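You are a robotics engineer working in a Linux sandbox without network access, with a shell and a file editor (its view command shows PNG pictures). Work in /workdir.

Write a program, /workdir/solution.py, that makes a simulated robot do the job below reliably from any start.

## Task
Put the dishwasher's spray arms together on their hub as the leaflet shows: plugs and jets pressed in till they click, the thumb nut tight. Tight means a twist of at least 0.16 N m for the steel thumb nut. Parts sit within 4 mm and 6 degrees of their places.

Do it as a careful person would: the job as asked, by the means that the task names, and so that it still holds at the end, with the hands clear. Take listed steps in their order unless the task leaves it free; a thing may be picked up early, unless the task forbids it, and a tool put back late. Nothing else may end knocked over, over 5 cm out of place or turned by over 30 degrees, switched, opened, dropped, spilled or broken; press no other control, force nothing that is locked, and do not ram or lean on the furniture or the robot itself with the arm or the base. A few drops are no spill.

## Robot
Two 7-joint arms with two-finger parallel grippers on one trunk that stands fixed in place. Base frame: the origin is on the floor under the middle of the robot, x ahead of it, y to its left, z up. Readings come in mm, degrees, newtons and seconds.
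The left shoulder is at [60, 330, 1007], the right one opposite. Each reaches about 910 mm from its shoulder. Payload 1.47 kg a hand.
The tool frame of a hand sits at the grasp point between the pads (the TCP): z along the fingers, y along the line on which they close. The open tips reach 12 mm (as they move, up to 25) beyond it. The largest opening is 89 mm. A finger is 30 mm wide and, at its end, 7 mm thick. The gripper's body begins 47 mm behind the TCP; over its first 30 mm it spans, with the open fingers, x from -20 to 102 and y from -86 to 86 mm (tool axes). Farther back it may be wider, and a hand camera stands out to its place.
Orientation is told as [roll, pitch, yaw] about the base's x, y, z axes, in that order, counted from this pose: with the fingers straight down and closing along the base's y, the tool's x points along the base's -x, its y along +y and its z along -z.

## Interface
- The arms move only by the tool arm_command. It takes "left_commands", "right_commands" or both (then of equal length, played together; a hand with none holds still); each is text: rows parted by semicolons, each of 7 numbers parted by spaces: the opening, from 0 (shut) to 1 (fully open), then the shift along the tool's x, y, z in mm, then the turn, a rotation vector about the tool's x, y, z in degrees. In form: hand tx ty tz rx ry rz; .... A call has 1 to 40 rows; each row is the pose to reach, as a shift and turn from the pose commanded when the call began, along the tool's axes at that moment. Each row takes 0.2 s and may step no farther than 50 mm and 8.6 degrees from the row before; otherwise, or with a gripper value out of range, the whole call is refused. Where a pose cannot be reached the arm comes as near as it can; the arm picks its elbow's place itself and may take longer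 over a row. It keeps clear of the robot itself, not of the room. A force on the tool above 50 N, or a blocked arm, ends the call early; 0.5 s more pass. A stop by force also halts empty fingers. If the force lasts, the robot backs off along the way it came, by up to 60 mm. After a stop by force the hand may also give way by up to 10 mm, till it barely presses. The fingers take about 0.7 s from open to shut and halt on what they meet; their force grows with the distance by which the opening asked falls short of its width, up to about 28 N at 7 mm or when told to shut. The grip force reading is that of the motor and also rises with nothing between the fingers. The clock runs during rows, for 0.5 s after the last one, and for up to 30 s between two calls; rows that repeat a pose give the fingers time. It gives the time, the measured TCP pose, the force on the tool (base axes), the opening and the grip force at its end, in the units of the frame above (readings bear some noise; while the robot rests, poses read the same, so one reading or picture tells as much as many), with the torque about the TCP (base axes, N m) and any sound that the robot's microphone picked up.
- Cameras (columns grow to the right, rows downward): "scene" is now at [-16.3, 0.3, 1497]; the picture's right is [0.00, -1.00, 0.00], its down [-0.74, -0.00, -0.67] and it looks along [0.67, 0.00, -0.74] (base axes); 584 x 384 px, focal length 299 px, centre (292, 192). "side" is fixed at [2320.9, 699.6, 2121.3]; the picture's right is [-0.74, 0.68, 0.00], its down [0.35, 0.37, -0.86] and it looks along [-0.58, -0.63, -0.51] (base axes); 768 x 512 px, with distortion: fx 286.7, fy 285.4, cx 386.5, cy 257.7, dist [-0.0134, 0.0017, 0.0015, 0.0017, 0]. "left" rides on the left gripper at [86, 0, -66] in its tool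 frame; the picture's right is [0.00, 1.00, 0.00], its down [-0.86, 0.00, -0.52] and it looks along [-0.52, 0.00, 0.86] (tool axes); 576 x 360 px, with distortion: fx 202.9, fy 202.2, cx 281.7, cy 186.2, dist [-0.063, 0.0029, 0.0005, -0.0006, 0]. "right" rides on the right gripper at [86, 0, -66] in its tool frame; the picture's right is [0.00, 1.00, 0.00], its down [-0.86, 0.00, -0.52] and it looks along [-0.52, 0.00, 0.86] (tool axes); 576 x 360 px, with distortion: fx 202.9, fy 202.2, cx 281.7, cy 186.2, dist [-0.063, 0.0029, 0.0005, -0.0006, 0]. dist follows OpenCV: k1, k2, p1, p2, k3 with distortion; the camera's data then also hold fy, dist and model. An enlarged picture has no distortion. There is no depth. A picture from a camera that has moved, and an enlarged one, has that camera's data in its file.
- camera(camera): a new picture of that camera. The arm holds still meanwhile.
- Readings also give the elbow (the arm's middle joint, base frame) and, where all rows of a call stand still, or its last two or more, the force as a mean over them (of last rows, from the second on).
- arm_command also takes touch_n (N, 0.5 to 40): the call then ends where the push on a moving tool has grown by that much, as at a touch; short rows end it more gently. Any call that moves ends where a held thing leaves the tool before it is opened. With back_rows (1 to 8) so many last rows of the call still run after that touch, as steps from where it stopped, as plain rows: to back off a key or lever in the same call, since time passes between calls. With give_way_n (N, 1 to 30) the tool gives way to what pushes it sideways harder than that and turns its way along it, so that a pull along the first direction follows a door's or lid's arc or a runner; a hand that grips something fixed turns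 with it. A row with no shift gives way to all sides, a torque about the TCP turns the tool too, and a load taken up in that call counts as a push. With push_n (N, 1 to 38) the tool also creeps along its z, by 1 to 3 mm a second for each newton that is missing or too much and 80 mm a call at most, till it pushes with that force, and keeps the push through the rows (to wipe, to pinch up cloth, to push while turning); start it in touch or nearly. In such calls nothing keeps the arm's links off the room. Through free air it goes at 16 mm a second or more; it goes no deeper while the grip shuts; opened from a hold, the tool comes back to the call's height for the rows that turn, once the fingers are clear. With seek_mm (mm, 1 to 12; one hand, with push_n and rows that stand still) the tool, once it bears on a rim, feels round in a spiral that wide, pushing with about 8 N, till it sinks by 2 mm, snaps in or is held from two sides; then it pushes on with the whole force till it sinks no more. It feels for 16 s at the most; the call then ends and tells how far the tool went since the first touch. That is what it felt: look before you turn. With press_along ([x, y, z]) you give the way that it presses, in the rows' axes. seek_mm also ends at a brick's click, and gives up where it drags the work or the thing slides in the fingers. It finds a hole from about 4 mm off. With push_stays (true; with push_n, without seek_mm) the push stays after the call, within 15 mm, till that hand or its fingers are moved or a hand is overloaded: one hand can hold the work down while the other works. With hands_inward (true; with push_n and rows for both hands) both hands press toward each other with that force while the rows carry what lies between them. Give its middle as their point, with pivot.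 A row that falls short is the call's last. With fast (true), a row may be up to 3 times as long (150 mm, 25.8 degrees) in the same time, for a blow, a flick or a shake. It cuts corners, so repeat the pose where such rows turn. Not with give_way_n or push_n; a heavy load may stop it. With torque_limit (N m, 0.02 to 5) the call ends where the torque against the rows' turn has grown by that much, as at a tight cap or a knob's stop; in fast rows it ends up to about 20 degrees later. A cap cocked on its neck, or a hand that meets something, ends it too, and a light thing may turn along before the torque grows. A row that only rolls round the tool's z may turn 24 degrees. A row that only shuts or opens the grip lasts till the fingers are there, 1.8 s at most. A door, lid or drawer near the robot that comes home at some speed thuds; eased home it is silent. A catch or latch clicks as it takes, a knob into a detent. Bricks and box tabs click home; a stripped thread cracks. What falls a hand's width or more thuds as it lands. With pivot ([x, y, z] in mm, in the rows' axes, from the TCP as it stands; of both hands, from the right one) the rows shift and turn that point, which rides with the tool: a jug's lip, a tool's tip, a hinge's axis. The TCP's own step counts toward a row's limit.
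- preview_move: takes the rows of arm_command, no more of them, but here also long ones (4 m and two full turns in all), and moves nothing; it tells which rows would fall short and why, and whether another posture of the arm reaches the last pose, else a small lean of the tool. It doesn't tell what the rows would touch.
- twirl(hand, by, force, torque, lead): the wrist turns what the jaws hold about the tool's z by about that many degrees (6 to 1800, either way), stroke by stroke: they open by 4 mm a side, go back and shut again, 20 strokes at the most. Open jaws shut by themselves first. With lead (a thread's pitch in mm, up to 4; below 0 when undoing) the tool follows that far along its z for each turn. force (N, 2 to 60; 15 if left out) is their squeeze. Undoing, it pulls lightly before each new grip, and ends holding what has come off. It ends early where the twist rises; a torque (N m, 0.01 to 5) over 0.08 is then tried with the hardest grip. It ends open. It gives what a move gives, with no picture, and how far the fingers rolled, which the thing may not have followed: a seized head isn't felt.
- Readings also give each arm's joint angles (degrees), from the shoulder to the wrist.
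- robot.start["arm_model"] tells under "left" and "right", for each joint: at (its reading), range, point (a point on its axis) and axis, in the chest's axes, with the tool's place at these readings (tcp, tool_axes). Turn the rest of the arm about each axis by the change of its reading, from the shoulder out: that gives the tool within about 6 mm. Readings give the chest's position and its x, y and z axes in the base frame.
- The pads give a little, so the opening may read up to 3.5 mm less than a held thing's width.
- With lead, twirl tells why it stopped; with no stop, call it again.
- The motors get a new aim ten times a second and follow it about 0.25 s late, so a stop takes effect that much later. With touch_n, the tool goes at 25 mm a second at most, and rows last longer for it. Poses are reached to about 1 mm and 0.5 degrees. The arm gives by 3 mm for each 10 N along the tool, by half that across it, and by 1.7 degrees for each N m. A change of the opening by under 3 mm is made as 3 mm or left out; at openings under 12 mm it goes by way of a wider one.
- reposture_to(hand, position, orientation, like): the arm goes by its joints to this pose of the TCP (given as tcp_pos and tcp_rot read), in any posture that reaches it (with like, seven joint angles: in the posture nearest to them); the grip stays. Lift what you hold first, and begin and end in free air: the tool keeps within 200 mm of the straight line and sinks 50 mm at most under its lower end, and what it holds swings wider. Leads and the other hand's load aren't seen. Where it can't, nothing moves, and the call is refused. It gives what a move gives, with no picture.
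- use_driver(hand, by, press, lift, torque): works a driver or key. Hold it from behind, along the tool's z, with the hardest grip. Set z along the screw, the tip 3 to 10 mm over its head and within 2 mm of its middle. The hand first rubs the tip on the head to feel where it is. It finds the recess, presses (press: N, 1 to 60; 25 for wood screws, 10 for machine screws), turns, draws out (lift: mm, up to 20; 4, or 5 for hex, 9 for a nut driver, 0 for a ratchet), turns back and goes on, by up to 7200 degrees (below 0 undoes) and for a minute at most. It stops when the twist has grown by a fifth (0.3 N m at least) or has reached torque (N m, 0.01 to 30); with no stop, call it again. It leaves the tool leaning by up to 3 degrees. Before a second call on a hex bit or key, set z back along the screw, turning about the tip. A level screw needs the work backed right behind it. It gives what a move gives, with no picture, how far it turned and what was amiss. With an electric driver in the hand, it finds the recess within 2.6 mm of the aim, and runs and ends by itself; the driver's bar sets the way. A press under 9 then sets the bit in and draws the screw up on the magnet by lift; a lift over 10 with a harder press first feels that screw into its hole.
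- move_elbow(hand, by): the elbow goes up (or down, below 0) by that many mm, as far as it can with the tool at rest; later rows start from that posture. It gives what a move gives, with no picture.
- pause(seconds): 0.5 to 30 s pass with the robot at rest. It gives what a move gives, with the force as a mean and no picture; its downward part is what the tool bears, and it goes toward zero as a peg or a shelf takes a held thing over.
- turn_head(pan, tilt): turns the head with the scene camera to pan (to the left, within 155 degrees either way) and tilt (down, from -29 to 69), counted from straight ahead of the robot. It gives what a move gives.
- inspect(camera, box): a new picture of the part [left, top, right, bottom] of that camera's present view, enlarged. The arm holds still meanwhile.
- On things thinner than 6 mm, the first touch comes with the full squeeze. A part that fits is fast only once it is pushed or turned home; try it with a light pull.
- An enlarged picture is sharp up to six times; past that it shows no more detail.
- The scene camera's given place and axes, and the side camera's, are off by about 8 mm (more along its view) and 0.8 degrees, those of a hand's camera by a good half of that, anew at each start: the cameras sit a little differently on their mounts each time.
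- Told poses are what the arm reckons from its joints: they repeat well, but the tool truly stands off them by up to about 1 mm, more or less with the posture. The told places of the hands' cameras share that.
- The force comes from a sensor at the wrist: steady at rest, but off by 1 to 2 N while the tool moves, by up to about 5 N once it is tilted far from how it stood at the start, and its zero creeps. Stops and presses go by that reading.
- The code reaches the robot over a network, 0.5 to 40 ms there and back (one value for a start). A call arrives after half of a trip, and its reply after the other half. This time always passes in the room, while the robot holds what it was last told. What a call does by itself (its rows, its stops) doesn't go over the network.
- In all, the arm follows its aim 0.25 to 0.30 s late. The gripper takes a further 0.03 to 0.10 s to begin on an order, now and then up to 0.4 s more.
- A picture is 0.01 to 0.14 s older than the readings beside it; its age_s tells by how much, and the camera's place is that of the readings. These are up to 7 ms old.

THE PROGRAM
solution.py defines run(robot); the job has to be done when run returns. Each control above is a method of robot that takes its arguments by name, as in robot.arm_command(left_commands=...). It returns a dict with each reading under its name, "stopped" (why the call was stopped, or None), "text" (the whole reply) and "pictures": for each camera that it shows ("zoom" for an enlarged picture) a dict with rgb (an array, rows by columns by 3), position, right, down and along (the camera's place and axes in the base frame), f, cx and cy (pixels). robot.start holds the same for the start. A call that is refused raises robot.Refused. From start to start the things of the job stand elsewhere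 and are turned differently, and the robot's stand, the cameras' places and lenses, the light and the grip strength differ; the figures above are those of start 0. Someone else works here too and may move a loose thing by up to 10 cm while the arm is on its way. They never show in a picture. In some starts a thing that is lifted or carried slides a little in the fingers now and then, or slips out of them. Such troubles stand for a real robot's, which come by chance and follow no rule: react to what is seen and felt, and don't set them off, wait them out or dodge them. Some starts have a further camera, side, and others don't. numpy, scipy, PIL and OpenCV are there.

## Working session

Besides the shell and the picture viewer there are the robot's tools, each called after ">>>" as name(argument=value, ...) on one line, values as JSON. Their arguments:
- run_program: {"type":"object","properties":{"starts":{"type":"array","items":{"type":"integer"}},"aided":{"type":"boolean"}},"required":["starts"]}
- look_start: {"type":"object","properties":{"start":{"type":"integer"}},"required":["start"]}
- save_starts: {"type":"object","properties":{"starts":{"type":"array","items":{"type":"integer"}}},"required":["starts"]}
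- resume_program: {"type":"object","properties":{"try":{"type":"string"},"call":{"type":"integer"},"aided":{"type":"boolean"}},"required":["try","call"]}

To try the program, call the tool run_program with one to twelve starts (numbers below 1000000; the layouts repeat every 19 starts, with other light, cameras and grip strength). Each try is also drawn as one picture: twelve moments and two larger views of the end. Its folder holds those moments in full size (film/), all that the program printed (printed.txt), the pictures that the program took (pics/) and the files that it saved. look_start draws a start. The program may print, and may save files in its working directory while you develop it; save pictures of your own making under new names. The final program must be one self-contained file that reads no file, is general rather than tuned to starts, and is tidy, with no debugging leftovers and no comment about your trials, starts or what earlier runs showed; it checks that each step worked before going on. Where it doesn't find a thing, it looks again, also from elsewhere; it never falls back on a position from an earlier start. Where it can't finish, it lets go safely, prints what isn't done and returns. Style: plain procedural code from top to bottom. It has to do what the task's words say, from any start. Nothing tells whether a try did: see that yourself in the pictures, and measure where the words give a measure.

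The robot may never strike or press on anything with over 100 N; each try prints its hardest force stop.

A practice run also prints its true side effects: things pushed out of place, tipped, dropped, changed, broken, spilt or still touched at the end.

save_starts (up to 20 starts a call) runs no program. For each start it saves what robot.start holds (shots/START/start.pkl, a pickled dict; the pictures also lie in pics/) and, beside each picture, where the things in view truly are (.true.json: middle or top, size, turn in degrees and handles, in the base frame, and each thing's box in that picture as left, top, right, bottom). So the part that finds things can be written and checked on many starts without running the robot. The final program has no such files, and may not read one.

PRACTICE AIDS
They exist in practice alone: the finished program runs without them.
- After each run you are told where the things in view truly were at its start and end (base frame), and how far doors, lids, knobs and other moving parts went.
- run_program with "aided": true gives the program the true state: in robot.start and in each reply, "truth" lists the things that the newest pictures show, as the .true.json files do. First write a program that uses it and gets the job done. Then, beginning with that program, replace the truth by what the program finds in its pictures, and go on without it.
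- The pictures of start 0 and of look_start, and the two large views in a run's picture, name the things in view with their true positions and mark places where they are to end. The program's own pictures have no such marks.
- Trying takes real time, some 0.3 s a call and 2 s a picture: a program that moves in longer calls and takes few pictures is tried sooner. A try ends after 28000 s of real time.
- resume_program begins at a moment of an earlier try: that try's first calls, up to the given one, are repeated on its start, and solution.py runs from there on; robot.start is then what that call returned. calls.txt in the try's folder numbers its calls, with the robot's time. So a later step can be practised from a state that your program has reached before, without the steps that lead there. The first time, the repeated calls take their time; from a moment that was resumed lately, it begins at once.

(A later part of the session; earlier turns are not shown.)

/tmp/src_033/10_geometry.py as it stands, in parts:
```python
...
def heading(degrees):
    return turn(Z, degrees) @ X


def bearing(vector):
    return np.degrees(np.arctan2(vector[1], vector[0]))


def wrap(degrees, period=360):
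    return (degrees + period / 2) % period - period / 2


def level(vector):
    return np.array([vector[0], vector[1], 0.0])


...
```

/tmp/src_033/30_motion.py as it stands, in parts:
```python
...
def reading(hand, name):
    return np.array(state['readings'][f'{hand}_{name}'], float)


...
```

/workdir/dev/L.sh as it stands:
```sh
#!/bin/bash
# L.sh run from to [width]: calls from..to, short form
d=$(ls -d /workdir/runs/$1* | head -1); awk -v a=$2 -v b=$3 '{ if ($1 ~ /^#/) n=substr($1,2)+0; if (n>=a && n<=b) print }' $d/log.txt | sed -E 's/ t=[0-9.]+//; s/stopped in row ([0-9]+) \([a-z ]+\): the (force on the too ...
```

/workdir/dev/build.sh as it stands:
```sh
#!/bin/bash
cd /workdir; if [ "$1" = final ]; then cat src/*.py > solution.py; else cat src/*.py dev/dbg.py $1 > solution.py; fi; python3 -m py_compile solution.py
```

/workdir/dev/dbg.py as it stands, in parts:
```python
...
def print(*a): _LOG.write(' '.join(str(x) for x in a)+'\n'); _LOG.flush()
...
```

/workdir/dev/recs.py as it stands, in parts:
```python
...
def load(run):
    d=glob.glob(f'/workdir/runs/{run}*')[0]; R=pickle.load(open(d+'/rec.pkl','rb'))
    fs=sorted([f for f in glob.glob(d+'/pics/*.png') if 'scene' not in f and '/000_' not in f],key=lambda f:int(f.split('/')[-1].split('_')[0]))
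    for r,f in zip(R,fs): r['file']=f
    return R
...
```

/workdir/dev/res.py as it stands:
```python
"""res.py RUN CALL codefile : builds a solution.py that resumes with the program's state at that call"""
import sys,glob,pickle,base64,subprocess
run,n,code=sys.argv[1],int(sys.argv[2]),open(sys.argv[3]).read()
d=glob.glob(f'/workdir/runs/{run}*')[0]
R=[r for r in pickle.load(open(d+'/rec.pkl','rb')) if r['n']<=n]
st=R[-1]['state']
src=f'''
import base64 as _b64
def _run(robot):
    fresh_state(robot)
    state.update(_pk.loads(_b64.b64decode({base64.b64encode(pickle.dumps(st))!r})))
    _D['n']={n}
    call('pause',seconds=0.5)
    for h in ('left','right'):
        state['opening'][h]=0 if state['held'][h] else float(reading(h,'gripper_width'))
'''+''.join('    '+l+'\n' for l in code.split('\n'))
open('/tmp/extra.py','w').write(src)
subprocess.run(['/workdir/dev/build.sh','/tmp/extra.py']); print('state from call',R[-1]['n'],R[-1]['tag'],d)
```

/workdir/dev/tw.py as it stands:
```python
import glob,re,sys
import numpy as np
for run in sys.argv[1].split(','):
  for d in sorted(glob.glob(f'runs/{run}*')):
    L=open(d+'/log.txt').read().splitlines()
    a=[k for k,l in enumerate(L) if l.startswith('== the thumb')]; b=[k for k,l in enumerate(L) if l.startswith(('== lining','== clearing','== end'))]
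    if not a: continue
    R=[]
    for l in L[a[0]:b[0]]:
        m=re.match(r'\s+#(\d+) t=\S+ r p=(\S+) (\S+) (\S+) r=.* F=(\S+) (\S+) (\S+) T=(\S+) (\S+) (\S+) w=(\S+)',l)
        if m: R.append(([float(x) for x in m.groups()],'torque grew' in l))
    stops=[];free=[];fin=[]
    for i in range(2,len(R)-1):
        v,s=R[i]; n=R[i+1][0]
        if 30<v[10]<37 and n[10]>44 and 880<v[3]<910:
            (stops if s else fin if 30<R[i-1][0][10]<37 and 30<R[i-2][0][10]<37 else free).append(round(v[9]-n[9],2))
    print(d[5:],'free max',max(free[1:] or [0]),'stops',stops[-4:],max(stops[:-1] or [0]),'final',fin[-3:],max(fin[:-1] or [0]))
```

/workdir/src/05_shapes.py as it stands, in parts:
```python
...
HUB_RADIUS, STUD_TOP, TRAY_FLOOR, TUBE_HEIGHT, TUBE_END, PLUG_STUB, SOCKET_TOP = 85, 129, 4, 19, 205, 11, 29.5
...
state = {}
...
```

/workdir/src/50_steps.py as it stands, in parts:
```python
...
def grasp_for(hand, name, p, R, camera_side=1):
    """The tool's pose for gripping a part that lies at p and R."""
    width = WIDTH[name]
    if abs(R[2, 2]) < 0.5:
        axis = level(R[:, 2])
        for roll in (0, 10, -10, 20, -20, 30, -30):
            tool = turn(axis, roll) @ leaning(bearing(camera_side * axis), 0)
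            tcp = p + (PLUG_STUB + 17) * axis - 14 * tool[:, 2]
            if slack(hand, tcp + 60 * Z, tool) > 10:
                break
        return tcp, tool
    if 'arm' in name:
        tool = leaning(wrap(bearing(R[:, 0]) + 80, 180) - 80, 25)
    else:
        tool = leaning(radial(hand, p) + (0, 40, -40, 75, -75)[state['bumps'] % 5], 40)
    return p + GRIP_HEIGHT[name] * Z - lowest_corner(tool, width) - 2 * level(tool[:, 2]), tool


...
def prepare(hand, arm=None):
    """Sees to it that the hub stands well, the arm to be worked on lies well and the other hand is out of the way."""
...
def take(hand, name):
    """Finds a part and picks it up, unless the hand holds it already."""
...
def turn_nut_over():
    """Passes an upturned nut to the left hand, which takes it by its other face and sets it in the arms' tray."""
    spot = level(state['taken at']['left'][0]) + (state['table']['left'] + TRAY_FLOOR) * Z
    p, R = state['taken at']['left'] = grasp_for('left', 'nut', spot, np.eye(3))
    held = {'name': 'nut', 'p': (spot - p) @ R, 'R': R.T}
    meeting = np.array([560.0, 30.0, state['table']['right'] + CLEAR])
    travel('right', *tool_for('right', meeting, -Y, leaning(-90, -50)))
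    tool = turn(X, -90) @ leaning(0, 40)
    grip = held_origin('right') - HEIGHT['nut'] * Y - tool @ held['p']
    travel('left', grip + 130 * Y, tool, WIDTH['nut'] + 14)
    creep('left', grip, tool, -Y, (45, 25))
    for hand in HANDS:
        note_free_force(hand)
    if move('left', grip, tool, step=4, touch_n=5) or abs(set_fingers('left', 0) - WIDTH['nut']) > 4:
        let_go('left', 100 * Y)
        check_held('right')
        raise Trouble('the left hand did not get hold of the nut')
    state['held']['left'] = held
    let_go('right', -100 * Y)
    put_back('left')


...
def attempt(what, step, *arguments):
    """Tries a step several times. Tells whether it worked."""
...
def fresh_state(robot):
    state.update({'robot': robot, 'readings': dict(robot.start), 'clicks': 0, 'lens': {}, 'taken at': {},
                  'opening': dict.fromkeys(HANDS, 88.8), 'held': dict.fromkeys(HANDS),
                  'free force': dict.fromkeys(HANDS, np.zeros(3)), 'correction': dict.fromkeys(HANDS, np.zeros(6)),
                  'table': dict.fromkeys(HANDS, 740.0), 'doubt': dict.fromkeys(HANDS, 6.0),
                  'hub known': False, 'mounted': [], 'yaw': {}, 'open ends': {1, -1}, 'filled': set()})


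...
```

View /workdir/runs/043_start912010/film.png

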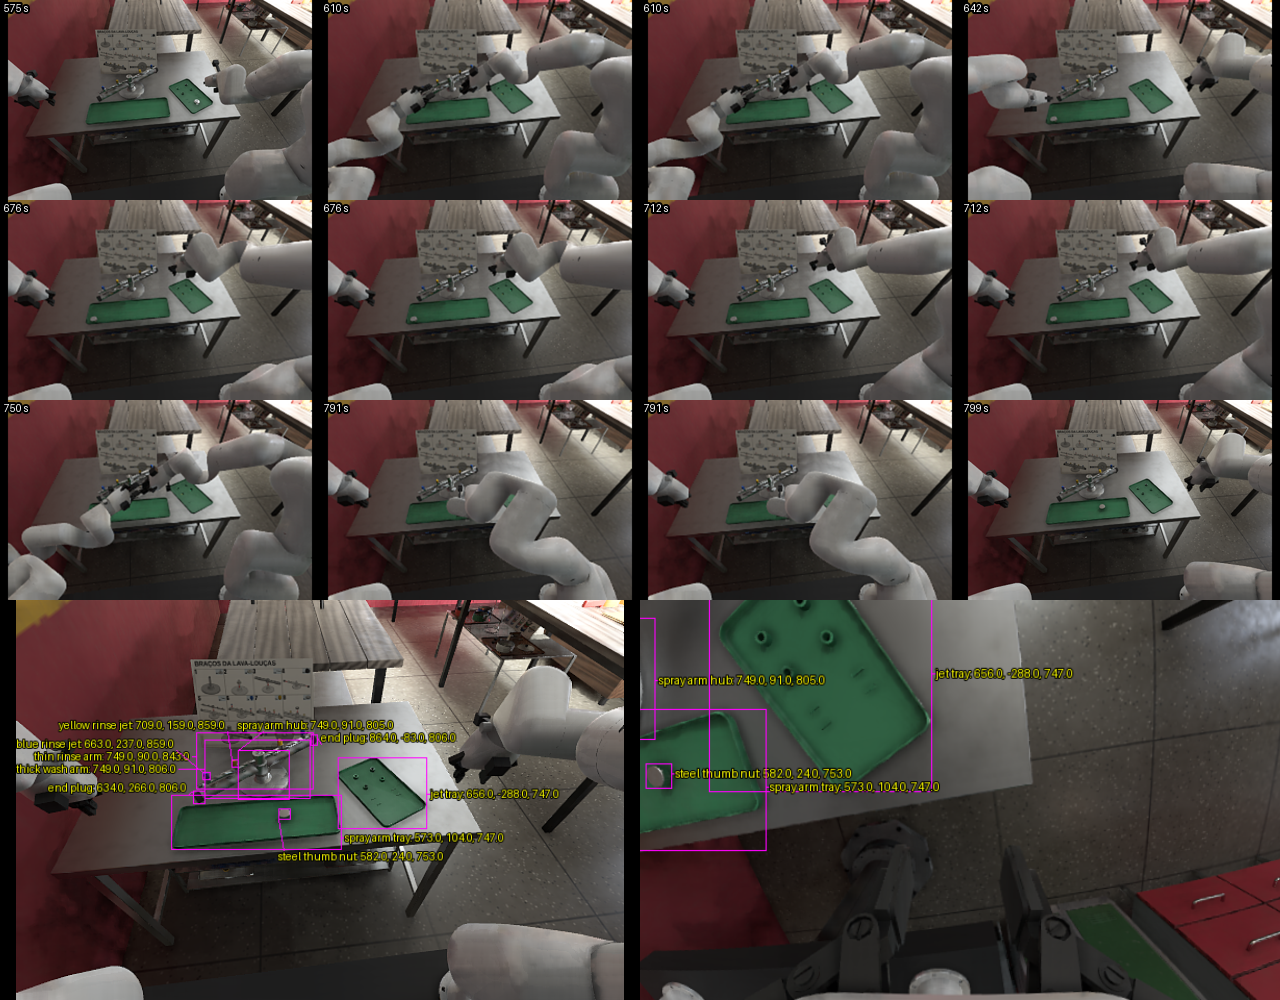

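```bash
cd /workdir && python3 - <<'E'
import glob,json,numpy as np
for s in range(19):
    T={}
    for f in glob.glob(f'shots/{s}/pics/*.true.json')+glob.glob(f'shots/{s}/*.true.json'):
        j=json.load(open(f))
        for t in (j if isinstance(j,list) else j.get('things',j.get('truth',[]))):
            T[t['name']]=t
    g=lambda k:[v for n,v in T.items() if k in n][0]
    try:
        a,b,c=g('thick'),g('thin'),g('arm tray')
        key='centre' if 'centre' in a else 'middle'
        print(s,a[key],b[key],c[key],c.get('yaw'),(np.array(a[key])+b[key])[:2]/2-np.array(c[key])[:2])
    except Exception as e: print(s,e,list(T))
E
```

```text
0 [592.0, 141.0, 763.0] [522.0, 143.0, 762.0] [558.0, 142.0, 747.0] -91.0 [-1.  0.]
1 [615.0, 192.0, 763.0] [545.0, 193.0, 762.0] [581.0, 192.0, 747.0] -91.0 [-1.   0.5]
2 [606.0, 225.0, 763.0] [536.0, 228.0, 762.0] [572.0, 227.0, 747.0] -92.0 [-1.  -0.5]
3 [606.0, 275.0, 763.0] [536.0, 273.0, 762.0] [572.0, 274.0, 747.0] -88.0 [-1.  0.]
4 [597.0, 299.0, 763.0] [527.0, 301.0, 762.0] [563.0, 300.0, 747.0] -91.0 [-1.  0.]
5 [606.0, 211.0, 763.0] [536.0, 214.0, 762.0] [572.0, 213.0, 747.0] -93.0 [-1.  -0.5]
6 [603.0, 240.0, 763.0] [533.0, 243.0, 762.0] [569.0, 242.0, 747.0] -92.0 [-1.  -0.5]
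7 [606.0, 164.0, 763.0] [536.0, 162.0, 762.0] [572.0, 163.0, 747.0] -89.0 [-1.  0.]
8 [607.0, 185.0, 763.0] [537.0, 181.0, 762.0] [573.0, 183.0, 747.0] -86.0 [-1.  0.]
9 [611.0, 80.0, 763.0] [541.0, 75.0, 762.0] [577.0, 78.0, 747.0] -86.0 [-1.  -0.5]
10 [607.0, 103.0, 763.0] [537.0, 104.0, 762.0] [573.0, 104.0, 747.0] -90.0 [-1.  -0.5]
11 [605.0, 157.0, 763.0] [535.0, 158.0, 762.0] [571.0, 158.0, 747.0] -90.0 [-1.  -0.5]
12 [602.0, 224.0, 763.0] [532.0, 228.0, 762.0] [568.0, 226.0, 747.0] -93.0 [-1.  0.]
13 [599.0, 200.0, 763.0] [529.0, 197.0, 762.0] [565.0, 198.0, 747.0] -88.0 [-1.   0.5]
14 [595.0, 142.0, 763.0] [525.0, 144.0, 762.0] [561.0, 143.0, 747.0] -91.0 [-1.  0.]
15 [602.0, 234.0, 763.0] [532.0, 231.0, 762.0] [568.0, 233.0, 747.0] -87.0 [-1.  -0.5]
16 [606.0, 161.0, 763.0] [536.0, 161.0, 762.0] [572.0, 161.0, 747.0] -90.0 [-1.  0.]
17 [601.0, 184.0, 763.0] [531.0, 187.0, 762.0] [567.0, 185.0, 747.0] -93.0 [-1.   0.5]
18 [600.0, 190.0, 763.0] [530.0, 193.0, 762.0] [566.0, 191.0, 747.0] -93.0 [-1.   0.5]
```

```bash
cd /workdir && python3 - <<'E'
p='src/50_steps.py'; s=open(p).read()
old="""    if 'arm' in name:
        state.setdefault('lay', wrap(bearing(R[:, 0]) + 90, 180) - 90)
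"""
new="""    if 'arm' in name:
        state.setdefault('lay', wrap(bearing(R[:, 0]) + 90, 180) - 90)
        state['lain at'].setdefault(name, p)
"""
assert old in s; s=s.replace(old,new)
old="""    spot = level(state['taken at']['left'][0]) + (state['table']['left'] + TRAY_FLOOR) * Z
"""
new="""    middle = level(state['lain at']['thick arm'] + state['lain at']['thin arm']) / 2
    spot = middle + np.clip(middle[1] - 100, 0, 160) * heading(state['lay']) + (state['table']['left'] + TRAY_FLOOR) * Z
"""
assert old in s; s=s.replace(old,new)
old="""'clicks': 0, 'lens': {}, 'taken at': {},
"""
new="""'clicks': 0, 'lens': {}, 'taken at': {}, 'lain at': {},
"""
assert old in s; s=s.replace(old,new)
open(p,'w').write(s)
E
cat > /tmp/c.py <<'E'
_D['n']=494
state['lain at']={'thick arm':np.array([607.,103,744]),'thin arm':np.array([537.,104,744])}
print('lay',state['lay'])
for y in (300,78,200):
    print('== tray y',y)
    for k in state['lain at']: state['lain at'][k][1]=y
    try:
        prepare('right'); take('right','nut'); print('upturned',state['nut upturned'])
        turn_nut_over(); print('elbow',reading('left','elbow'))
    except Trouble as e: print('TROUBLE',e)
attempt('the thumb nut', screw_nut)
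attempt('lining the arms up', square_arms)
attempt('clearing the hands', clear_hands)
E
dev/build.sh final; python3 dev/lint.py; python3 dev/res.py 040_start912010 470 /tmp/c.py
```

```text
unused top: {'run'}
long: [] lines 1436
state from call 470 lookouts /workdir/runs/040_start912010
```

>>> resume_program(try="039_start912010", call=494, aided=true)

```text
start 912010: the program ran to its end; ended at 1077 s after 290 calls; force stops 0; side effects: none; picture: runs/044_start912010/film.png
truly, at the start (base frame, mm): spray arm hub middle [774.0, 89.0, 805.0], turned -83.0 degrees; bearing ring middle [554.0, -294.0, 750.0], turned 24.0 degrees; thick wash arm middle [607.0, 103.0, 763.0], turned -90.0 degrees; thin rinse arm middle [537.0, 104.0, 762.0], turned -90.0 degrees; end plug middle [611.0, -271.0, 761.0], turned 24.0 degrees; end plug middle [640.0, -334.0, 761.0], turned -156.0 degrees; blue rinse jet middle [669.0, -244.0, 758.0], turned 24.0 degrees; blue rinse jet middle [748.0, -285.0, 758.0], turned 24.0 degrees; yellow rinse jet middle [697.0, -308.0, 758.0], turned 24.0 degrees; yellow rinse jet middle [719.0, -222.0, 758.0], turned 24.0 degrees; steel thumb nut middle [584.0, -362.0, 753.0], turned 24.0 degrees; jet tray middle [656.0, -289.0, 747.0], turned -66.0 degrees; spray arm tray middle [573.0, 104.0, 747.0], turned -90.0 degrees
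truly, at the end (base frame, mm): spray arm hub middle [749.0, 91.0, 805.0], turned -83.0 degrees; thick wash arm middle [750.0, 91.0, 806.0], turned -89.0 degrees; thin rinse arm middle [749.0, 90.0, 843.0], turned -91.0 degrees; end plug middle [747.0, 299.0, 806.0], turned -179.0 degrees; end plug middle [753.0, -118.0, 806.0], turned 1.0 degrees; blue rinse jet middle [748.0, -80.0, 859.0], turned 3.0 degrees; blue rinse jet middle [751.0, 260.0, 859.0], turned 33.0 degrees; yellow rinse jet middle [749.0, 10.0, 859.0], turned 15.0 degrees; yellow rinse jet middle [750.0, 170.0, 859.0], turned 20.0 degrees; steel thumb nut middle [749.0, 91.0, 871.0], turned 34.0 degrees; jet tray middle [656.0, -288.0, 747.0], turned -66.0 degrees; spray arm tray middle [573.0, 104.0, 747.0], turned -90.0 degrees
```

```bash
cd /workdir && grep -nE "^==|TROUBLE|upturned|lay |thumb nut:|lining|heard|elbow \[|moved" runs/044_start912010/log.txt | cut -c1-220 | head -60; cat runs/044_start912010/printed.txt; python3 dev/tw.py 044
```

```text
1:lay -89.95468744979264
2:== tray y 300
18:upturned True
35:  #527 reposture_to REFUSED it found no way there; nothing moved
37:  #529 reposture_to REFUSED it found no way there; nothing moved
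40:  #532 reposture_to REFUSED it found no way there; nothing moved
42:  #534 reposture_to REFUSED it found no way there; nothing moved
49:elbow [ 208.8  320.1 1264.9]
50:== tray y 78
70:upturned False
92:elbow [ 201.1  264.  1261. ]
93:== tray y 200
112:upturned True
134:elbow [ 198.   268.9 1263.1]
135:== the thumb nut # 621 cpu 3
271:== lining the arms up # 758 cpu 4
293:== clearing the hands # 781 cpu 5
296:== end # 783 cpu 5
044_start912010 free max 0.05 stops [-0.23] 0 final [-0.04, 0.31] -0.04
```

```bash
cd /workdir && cat dev/tw.py; T=1 dev/L.sh 044 735 760 200
```

```text
import glob,re,sys
import numpy as np
for run in sys.argv[1].split(','):
  for d in sorted(glob.glob(f'runs/{run}*')):
    L=open(d+'/log.txt').read().splitlines()
    a=[k for k,l in enumerate(L) if l.startswith('== the thumb')]; b=[k for k,l in enumerate(L) if l.startswith(('== lining','== clearing','== end'))]
    if not a: continue
    R=[]
    for l in L[a[0]:b[0]]:
        m=re.match(r'\s+#(\d+) t=\S+ r p=(\S+) (\S+) (\S+) r=.* F=(\S+) (\S+) (\S+) T=(\S+) (\S+) (\S+) w=(\S+)',l)
        if m: R.append(([float(x) for x in m.groups()],'torque grew' in l))
    stops=[];free=[];fin=[]
    for i in range(2,len(R)-1):
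        v,s=R[i]; n=R[i+1][0]
        if 30<v[10]<37 and n[10]>44 and 880<v[3]<910:
            (stops if s else fin if 30<R[i-1][0][10]<37 and 30<R[i-2][0][10]<37 else free).append(round(v[9]-n[9],2))
    print(d[5:],'free max',max(free[1:] or [0]),'stops',stops[-4:],max(stops[:-1] or [0]),'final',fin[-3:],max(fin[:-1] or [0]))
  #735 r p=742.5 92.6 898.5 r=-0.6 39.9 171.4 F=-0.2 -0.2 0.2 T=0.02 -0.04 0.03 w=48.3 
  #736 r p=747.6 86.5 897.1 r=0.2 39.8 -108.6 F=-0.6 -0.1 -0.1 T=0.04 -0.1 -0.04 w=48.3 
  #737 r p=747.1 86.8 897.2 r=0 39.7 -108.6 F=-3.9 -1.3 0.6 T=0 -0.09 -0.06 w=33.3 
  #738 r p=743.4 92.7 896.4 r=-0.1 39.6 171.5 F=-0.8 -0.6 0.1 T=0.06 -0.03 0.04 w=33.3 
  #739 r p=743.4 92.7 896.5 r=-0.1 39.6 171.5 F=-0.2 -0.2 0.1 T=0.04 -0.04 0.04 w=48.3 
  #740 r p=748 87.1 897.7 r=0.3 40 -108.5 F=-0.4 0 0.2 T=-0.01 -0.06 -0.03 w=48.3 
  #741 r p=747.2 87.5 897.5 r=0.1 40.1 -108.5 F=-2.5 0.6 0.5 T=0.03 -0.02 -0.01 w=33.6 
  #742 r p=744.2 92.7 896.9 r=-0.1 39.9 171.5 F=-0.9 0.9 0 T=0.06 -0.03 0.02 w=33.6 
  #743 r p=744.9 92.6 897.4 r=-0.1 40.2 171.4 F=-0.4 -0.4 -0.1 T=0.06 -0.08 0.06 w=48.0 
  #744 r p=747 86.5 896.7 r=0 40 -108.5 F=-0.3 -0.2 0.1 T=0.03 -0.06 -0.01 w=48.0 
  #745 r p=746.7 86.3 896.7 r=0.1 39.9 -108.5 F=-0.2 -0.2 0.1 T=0.02 -0.06 -0.01 w=33.9 
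  #746 r p=744.3 88.5 896.4 r=-0.3 40.2 -144.5 F=-1 0.4 0.1 T=0.04 -0.04 -0.23 w=33.6 STOP8 torque grew
  #747 r p=744.4 88.4 896.5 r=-0.2 40.2 -144 F=-0.2 -0.1 0.2 T=0.01 -0.04 0 w=48.0 
  #748 r p=744.7 88.4 896.4 r=0.3 39.8 -133.3 F=-0.4 0 0.1 T=0.01 -0.06 -0.02 w=48.0 
  #749 r p=745 88.3 896.7 r=0.4 39.8 -133.3 F=0.2 -0.6 0.2 T=0 -0.06 -0.02 w=33.9 
  #750 r p=744.9 88.3 896.6 r=0.2 39.9 -134.3 F=0.4 -0.5 0.3 T=0.05 0.01 0.29 w=33.9 
  #751 r p=744.9 88.4 896.6 r=0.1 39.9 -135.7 F=0.3 -0.7 0 T=0.03 -0.03 0.27 w=33.9 
  #752 r p=744.8 88.4 896.6 r=-0.1 39.9 -137.4 F=0.4 -0.8 0 T=0.08 -0.03 0.28 w=33.9 
  #753 r p=744.5 88.6 896.5 r=0.2 40.3 -139 F=0 -0.7 0.1 T=0.07 -0.04 0.26 w=33.9 
  #754 r p=744.5 88.6 896.5 r=0.2 40.3 -140.1 F=0.3 -1.2 0.3 T=0.04 -0.02 0.27 w=33.9 
  #755 r p=744.4 88.6 896.6 r=0.1 40.3 -141.7 F=0.1 -1 0.1 T=0.08 -0.03 0.26 w=33.9 
  #756 r p=744.4 88.9 896.5 r=0.3 40.2 -143.3 F=0.5 -0.5 0.1 T=-0.03 -0.09 0.34 w=33.9 
  #757 r p=744 89.7 896.9 r=0.3 40.2 -143.7 F=-0.4 -0.4 0 T=0.06 -0.07 0.03 w=48.3 
  #758 r p=744.3 89.1 946.8 r=0.3 40.1 -143.8 F=-0.3 -0.2 0 T=0.03 -0.05 0 w=48.3 
== lining the arms up # 758 cpu 4
  #759 r p=652.9 -83.8 957.4 r=-2.4 31.7 -160.4 F=-0.3 -0.1 -0.4 T=0.04 -0.08 0.01 w=48.3 reposture_to 
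  #760 r p=561.4 -258.1 968.6 r=-2.6 23.7 -176 F=-0.6 -0.4 0.1 T=0.05 -0.09 0.02 w=48.3 reposture_to 
```

```bash
cd /workdir && dev/build.sh && python3 -c "print('ok')" && head -c 300 solution.py
```

```text
ok
"""Puts the dishwasher's spray arms together on their hub.

In the leaflet's order: bearing ring, thick arm, its two plugs, thin arm, its four jets (blue outside, yellow
inside), thumb nut. Every part is found by fitting its shape to pictures from the hands' cameras. Each step is
checked by sight, f
```

>>> run_program(starts=[608006,912010], aided=true)

```text
start 608006: the program ran to its end; ended at 1411 s after 1109 calls; force stops 0; side effects: none; picture: runs/045_start608006/film.png
truly, at the start (base frame, mm): spray arm hub middle [759.0, 129.0, 805.0], turned -87.0 degrees; bearing ring middle [553.0, -102.0, 750.0], turned -4.0 degrees; thick wash arm middle [603.0, 240.0, 763.0], turned -92.0 degrees; thin rinse arm middle [533.0, 243.0, 762.0], turned -92.0 degrees; end plug middle [615.0, -109.0, 761.0], turned -4.0 degrees; end plug middle [610.0, -178.0, 761.0], turned 176.0 degrees; blue rinse jet middle [677.0, -113.0, 758.0], turned -4.0 degrees; blue rinse jet middle [727.0, -187.0, 758.0], turned -4.0 degrees; yellow rinse jet middle [672.0, -183.0, 758.0], turned -4.0 degrees; yellow rinse jet middle [732.0, -117.0, 758.0], turned -4.0 degrees; steel thumb nut middle [548.0, -176.0, 753.0], turned -4.0 degrees; jet tray middle [645.0, -146.0, 747.0], turned -94.0 degrees; spray arm tray middle [569.0, 242.0, 747.0], turned -92.0 degrees
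truly, at the end (base frame, mm): spray arm hub middle [742.0, 88.0, 805.0], turned -93.0 degrees; bearing ring middle [742.0, 88.0, 781.0], turned -2.0 degrees; thick wash arm middle [742.0, 88.0, 806.0], turned -92.0 degrees; thin rinse arm middle [742.0, 87.0, 843.0], turned -91.0 degrees; end plug middle [749.0, 297.0, 806.0], turned 178.0 degrees; end plug middle [735.0, -121.0, 806.0], turned -2.0 degrees; blue rinse jet middle [739.0, -83.0, 859.0], turned -36.0 degrees; blue rinse jet middle [744.0, 257.0, 859.0], turned -2.0 degrees; yellow rinse jet middle [743.0, 167.0, 859.0], turned -11.0 degrees; yellow rinse jet middle [741.0, 7.0, 859.0], turned -28.0 degrees; steel thumb nut middle [742.0, 88.0, 871.0], turned -27.0 degrees; spray arm tray middle [569.0, 242.0, 747.0], turned -92.0 degrees; jet tray middle [645.0, -146.0, 747.0], turned -94.0 degrees

start 912010: the program ran to its end; ended at 877 s after 646 calls; force stops 0; side effects: none; picture: runs/045_start912010/film.png
truly, at the start (base frame, mm): spray arm hub middle [774.0, 89.0, 805.0], turned -83.0 degrees; bearing ring middle [554.0, -294.0, 750.0], turned 24.0 degrees; thick wash arm middle [607.0, 103.0, 763.0], turned -90.0 degrees; thin rinse arm middle [537.0, 104.0, 762.0], turned -90.0 degrees; end plug middle [611.0, -271.0, 761.0], turned 24.0 degrees; end plug middle [640.0, -334.0, 761.0], turned -156.0 degrees; blue rinse jet middle [669.0, -244.0, 758.0], turned 24.0 degrees; blue rinse jet middle [748.0, -285.0, 758.0], turned 24.0 degrees; yellow rinse jet middle [697.0, -308.0, 758.0], turned 24.0 degrees; yellow rinse jet middle [719.0, -222.0, 758.0], turned 24.0 degrees; steel thumb nut middle [584.0, -362.0, 753.0], turned 24.0 degrees; jet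 tray middle [656.0, -289.0, 747.0], turned -66.0 degrees; spray arm tray middle [573.0, 104.0, 747.0], turned -90.0 degrees
truly, at the end (base frame, mm): spray arm hub middle [749.0, 88.0, 805.0], turned -82.0 degrees; bearing ring middle [749.0, 89.0, 781.0], turned 44.0 degrees; thick wash arm middle [750.0, 88.0, 806.0], turned -89.0 degrees; thin rinse arm middle [750.0, 88.0, 843.0], turned -89.0 degrees; end plug middle [747.0, 297.0, 806.0], turned -179.0 degrees; end plug middle [753.0, -120.0, 806.0], turned 1.0 degrees; blue rinse jet middle [752.0, -82.0, 859.0], turned 6.0 degrees; blue rinse jet middle [748.0, 258.0, 859.0], turned 36.0 degrees; yellow rinse jet middle [751.0, 8.0, 859.0], turned 18.0 degrees; yellow rinse jet middle [749.0, 168.0, 859.0], turned 24.0 degrees; steel thumb nut middle [749.0, 88.0, 871.0], turned 11.0 degrees; jet tray middle [657.0, -288.0, 747.0], turned -66.0 degrees; spray arm tray middle [573.0, 104.0, 747.0], turned -90.0 degrees
```

```bash
cd /workdir && python3 dev/tw.py 045; for d in runs/045*; do echo $d; grep -nE "^==|^the |^lining|Traceback|Not done" $d/log.txt | cut -c1-160; done
```

```text
045_start608006 free max 0 stops [-0.01, -0.04, 0.02, -0.07] 0.04 final [-0.03, 0.21, 0.28] 0.21
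045_start912010 free max 0.07 stops [-0.08] 0 final [-0.01, 0.38] -0.01
runs/045_start608006
1:== getting ready # 0 cpu 0
4:== checking the right camera # 2 cpu 0
16:== checking the left camera # 23 cpu 2
30:== the bearing ring # 46 cpu 3
94:== the thick arm # 113 cpu 5
132:== the plugs # 156 cpu 7
246:== the thin arm # 266 cpu 11
282:== the right blue jet # 307 cpu 14
323:== the left blue jet # 347 cpu 15
374:== the right yellow jet # 397 cpu 16
414:== the left yellow jet # 436 cpu 17
462:== the thumb nut # 483 cpu 18
473:the thumb nut: the nut is not where it was
1062:== lining the arms up # 1084 cpu 22
1084:== clearing the hands # 1107 cpu 23
1087:== end # 1109 cpu 23
runs/045_start912010
1:== getting ready # 0 cpu 0
4:== checking the right camera # 2 cpu 0
16:== checking the left camera # 23 cpu 2
30:== the bearing ring # 46 cpu 3
92:== the thick arm # 111 cpu 5
130:== the plugs # 154 cpu 7
235:== the thin arm # 255 cpu 10
272:== the right blue jet # 297 cpu 12
312:== the left blue jet # 336 cpu 14
352:== the right yellow jet # 375 cpu 15
400:== the left yellow jet # 422 cpu 16
440:== the thumb nut # 461 cpu 17
585:== lining the arms up # 607 cpu 18
620:== clearing the hands # 644 cpu 20
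623:== end # 646 cpu 20
```

```bash
cd /workdir && dev/build.sh final && python3 dev/lint.py && cp solution.py bak/final_046.py && rm -rf bak/src_046 && cp -r src bak/src_046 && grep -nE "open\(|pickle|truth|import " solution.py; python3 -c "print([ (700001+1001*k, (700001+1001*k)%19) for k in range(12)])"
```

```text
unused top: {'run'}
long: [] lines 1436
9:import cv2
10:import numpy as np
11:from scipy.optimize import least_squares
12:from scipy.spatial.transform import Rotation
[(700001, 3), (701002, 16), (702003, 10), (703004, 4), (704005, 17), (705006, 11), (706007, 5), (707008, 18), (708009, 12), (709010, 6), (710011, 0), (711012, 13)]
```

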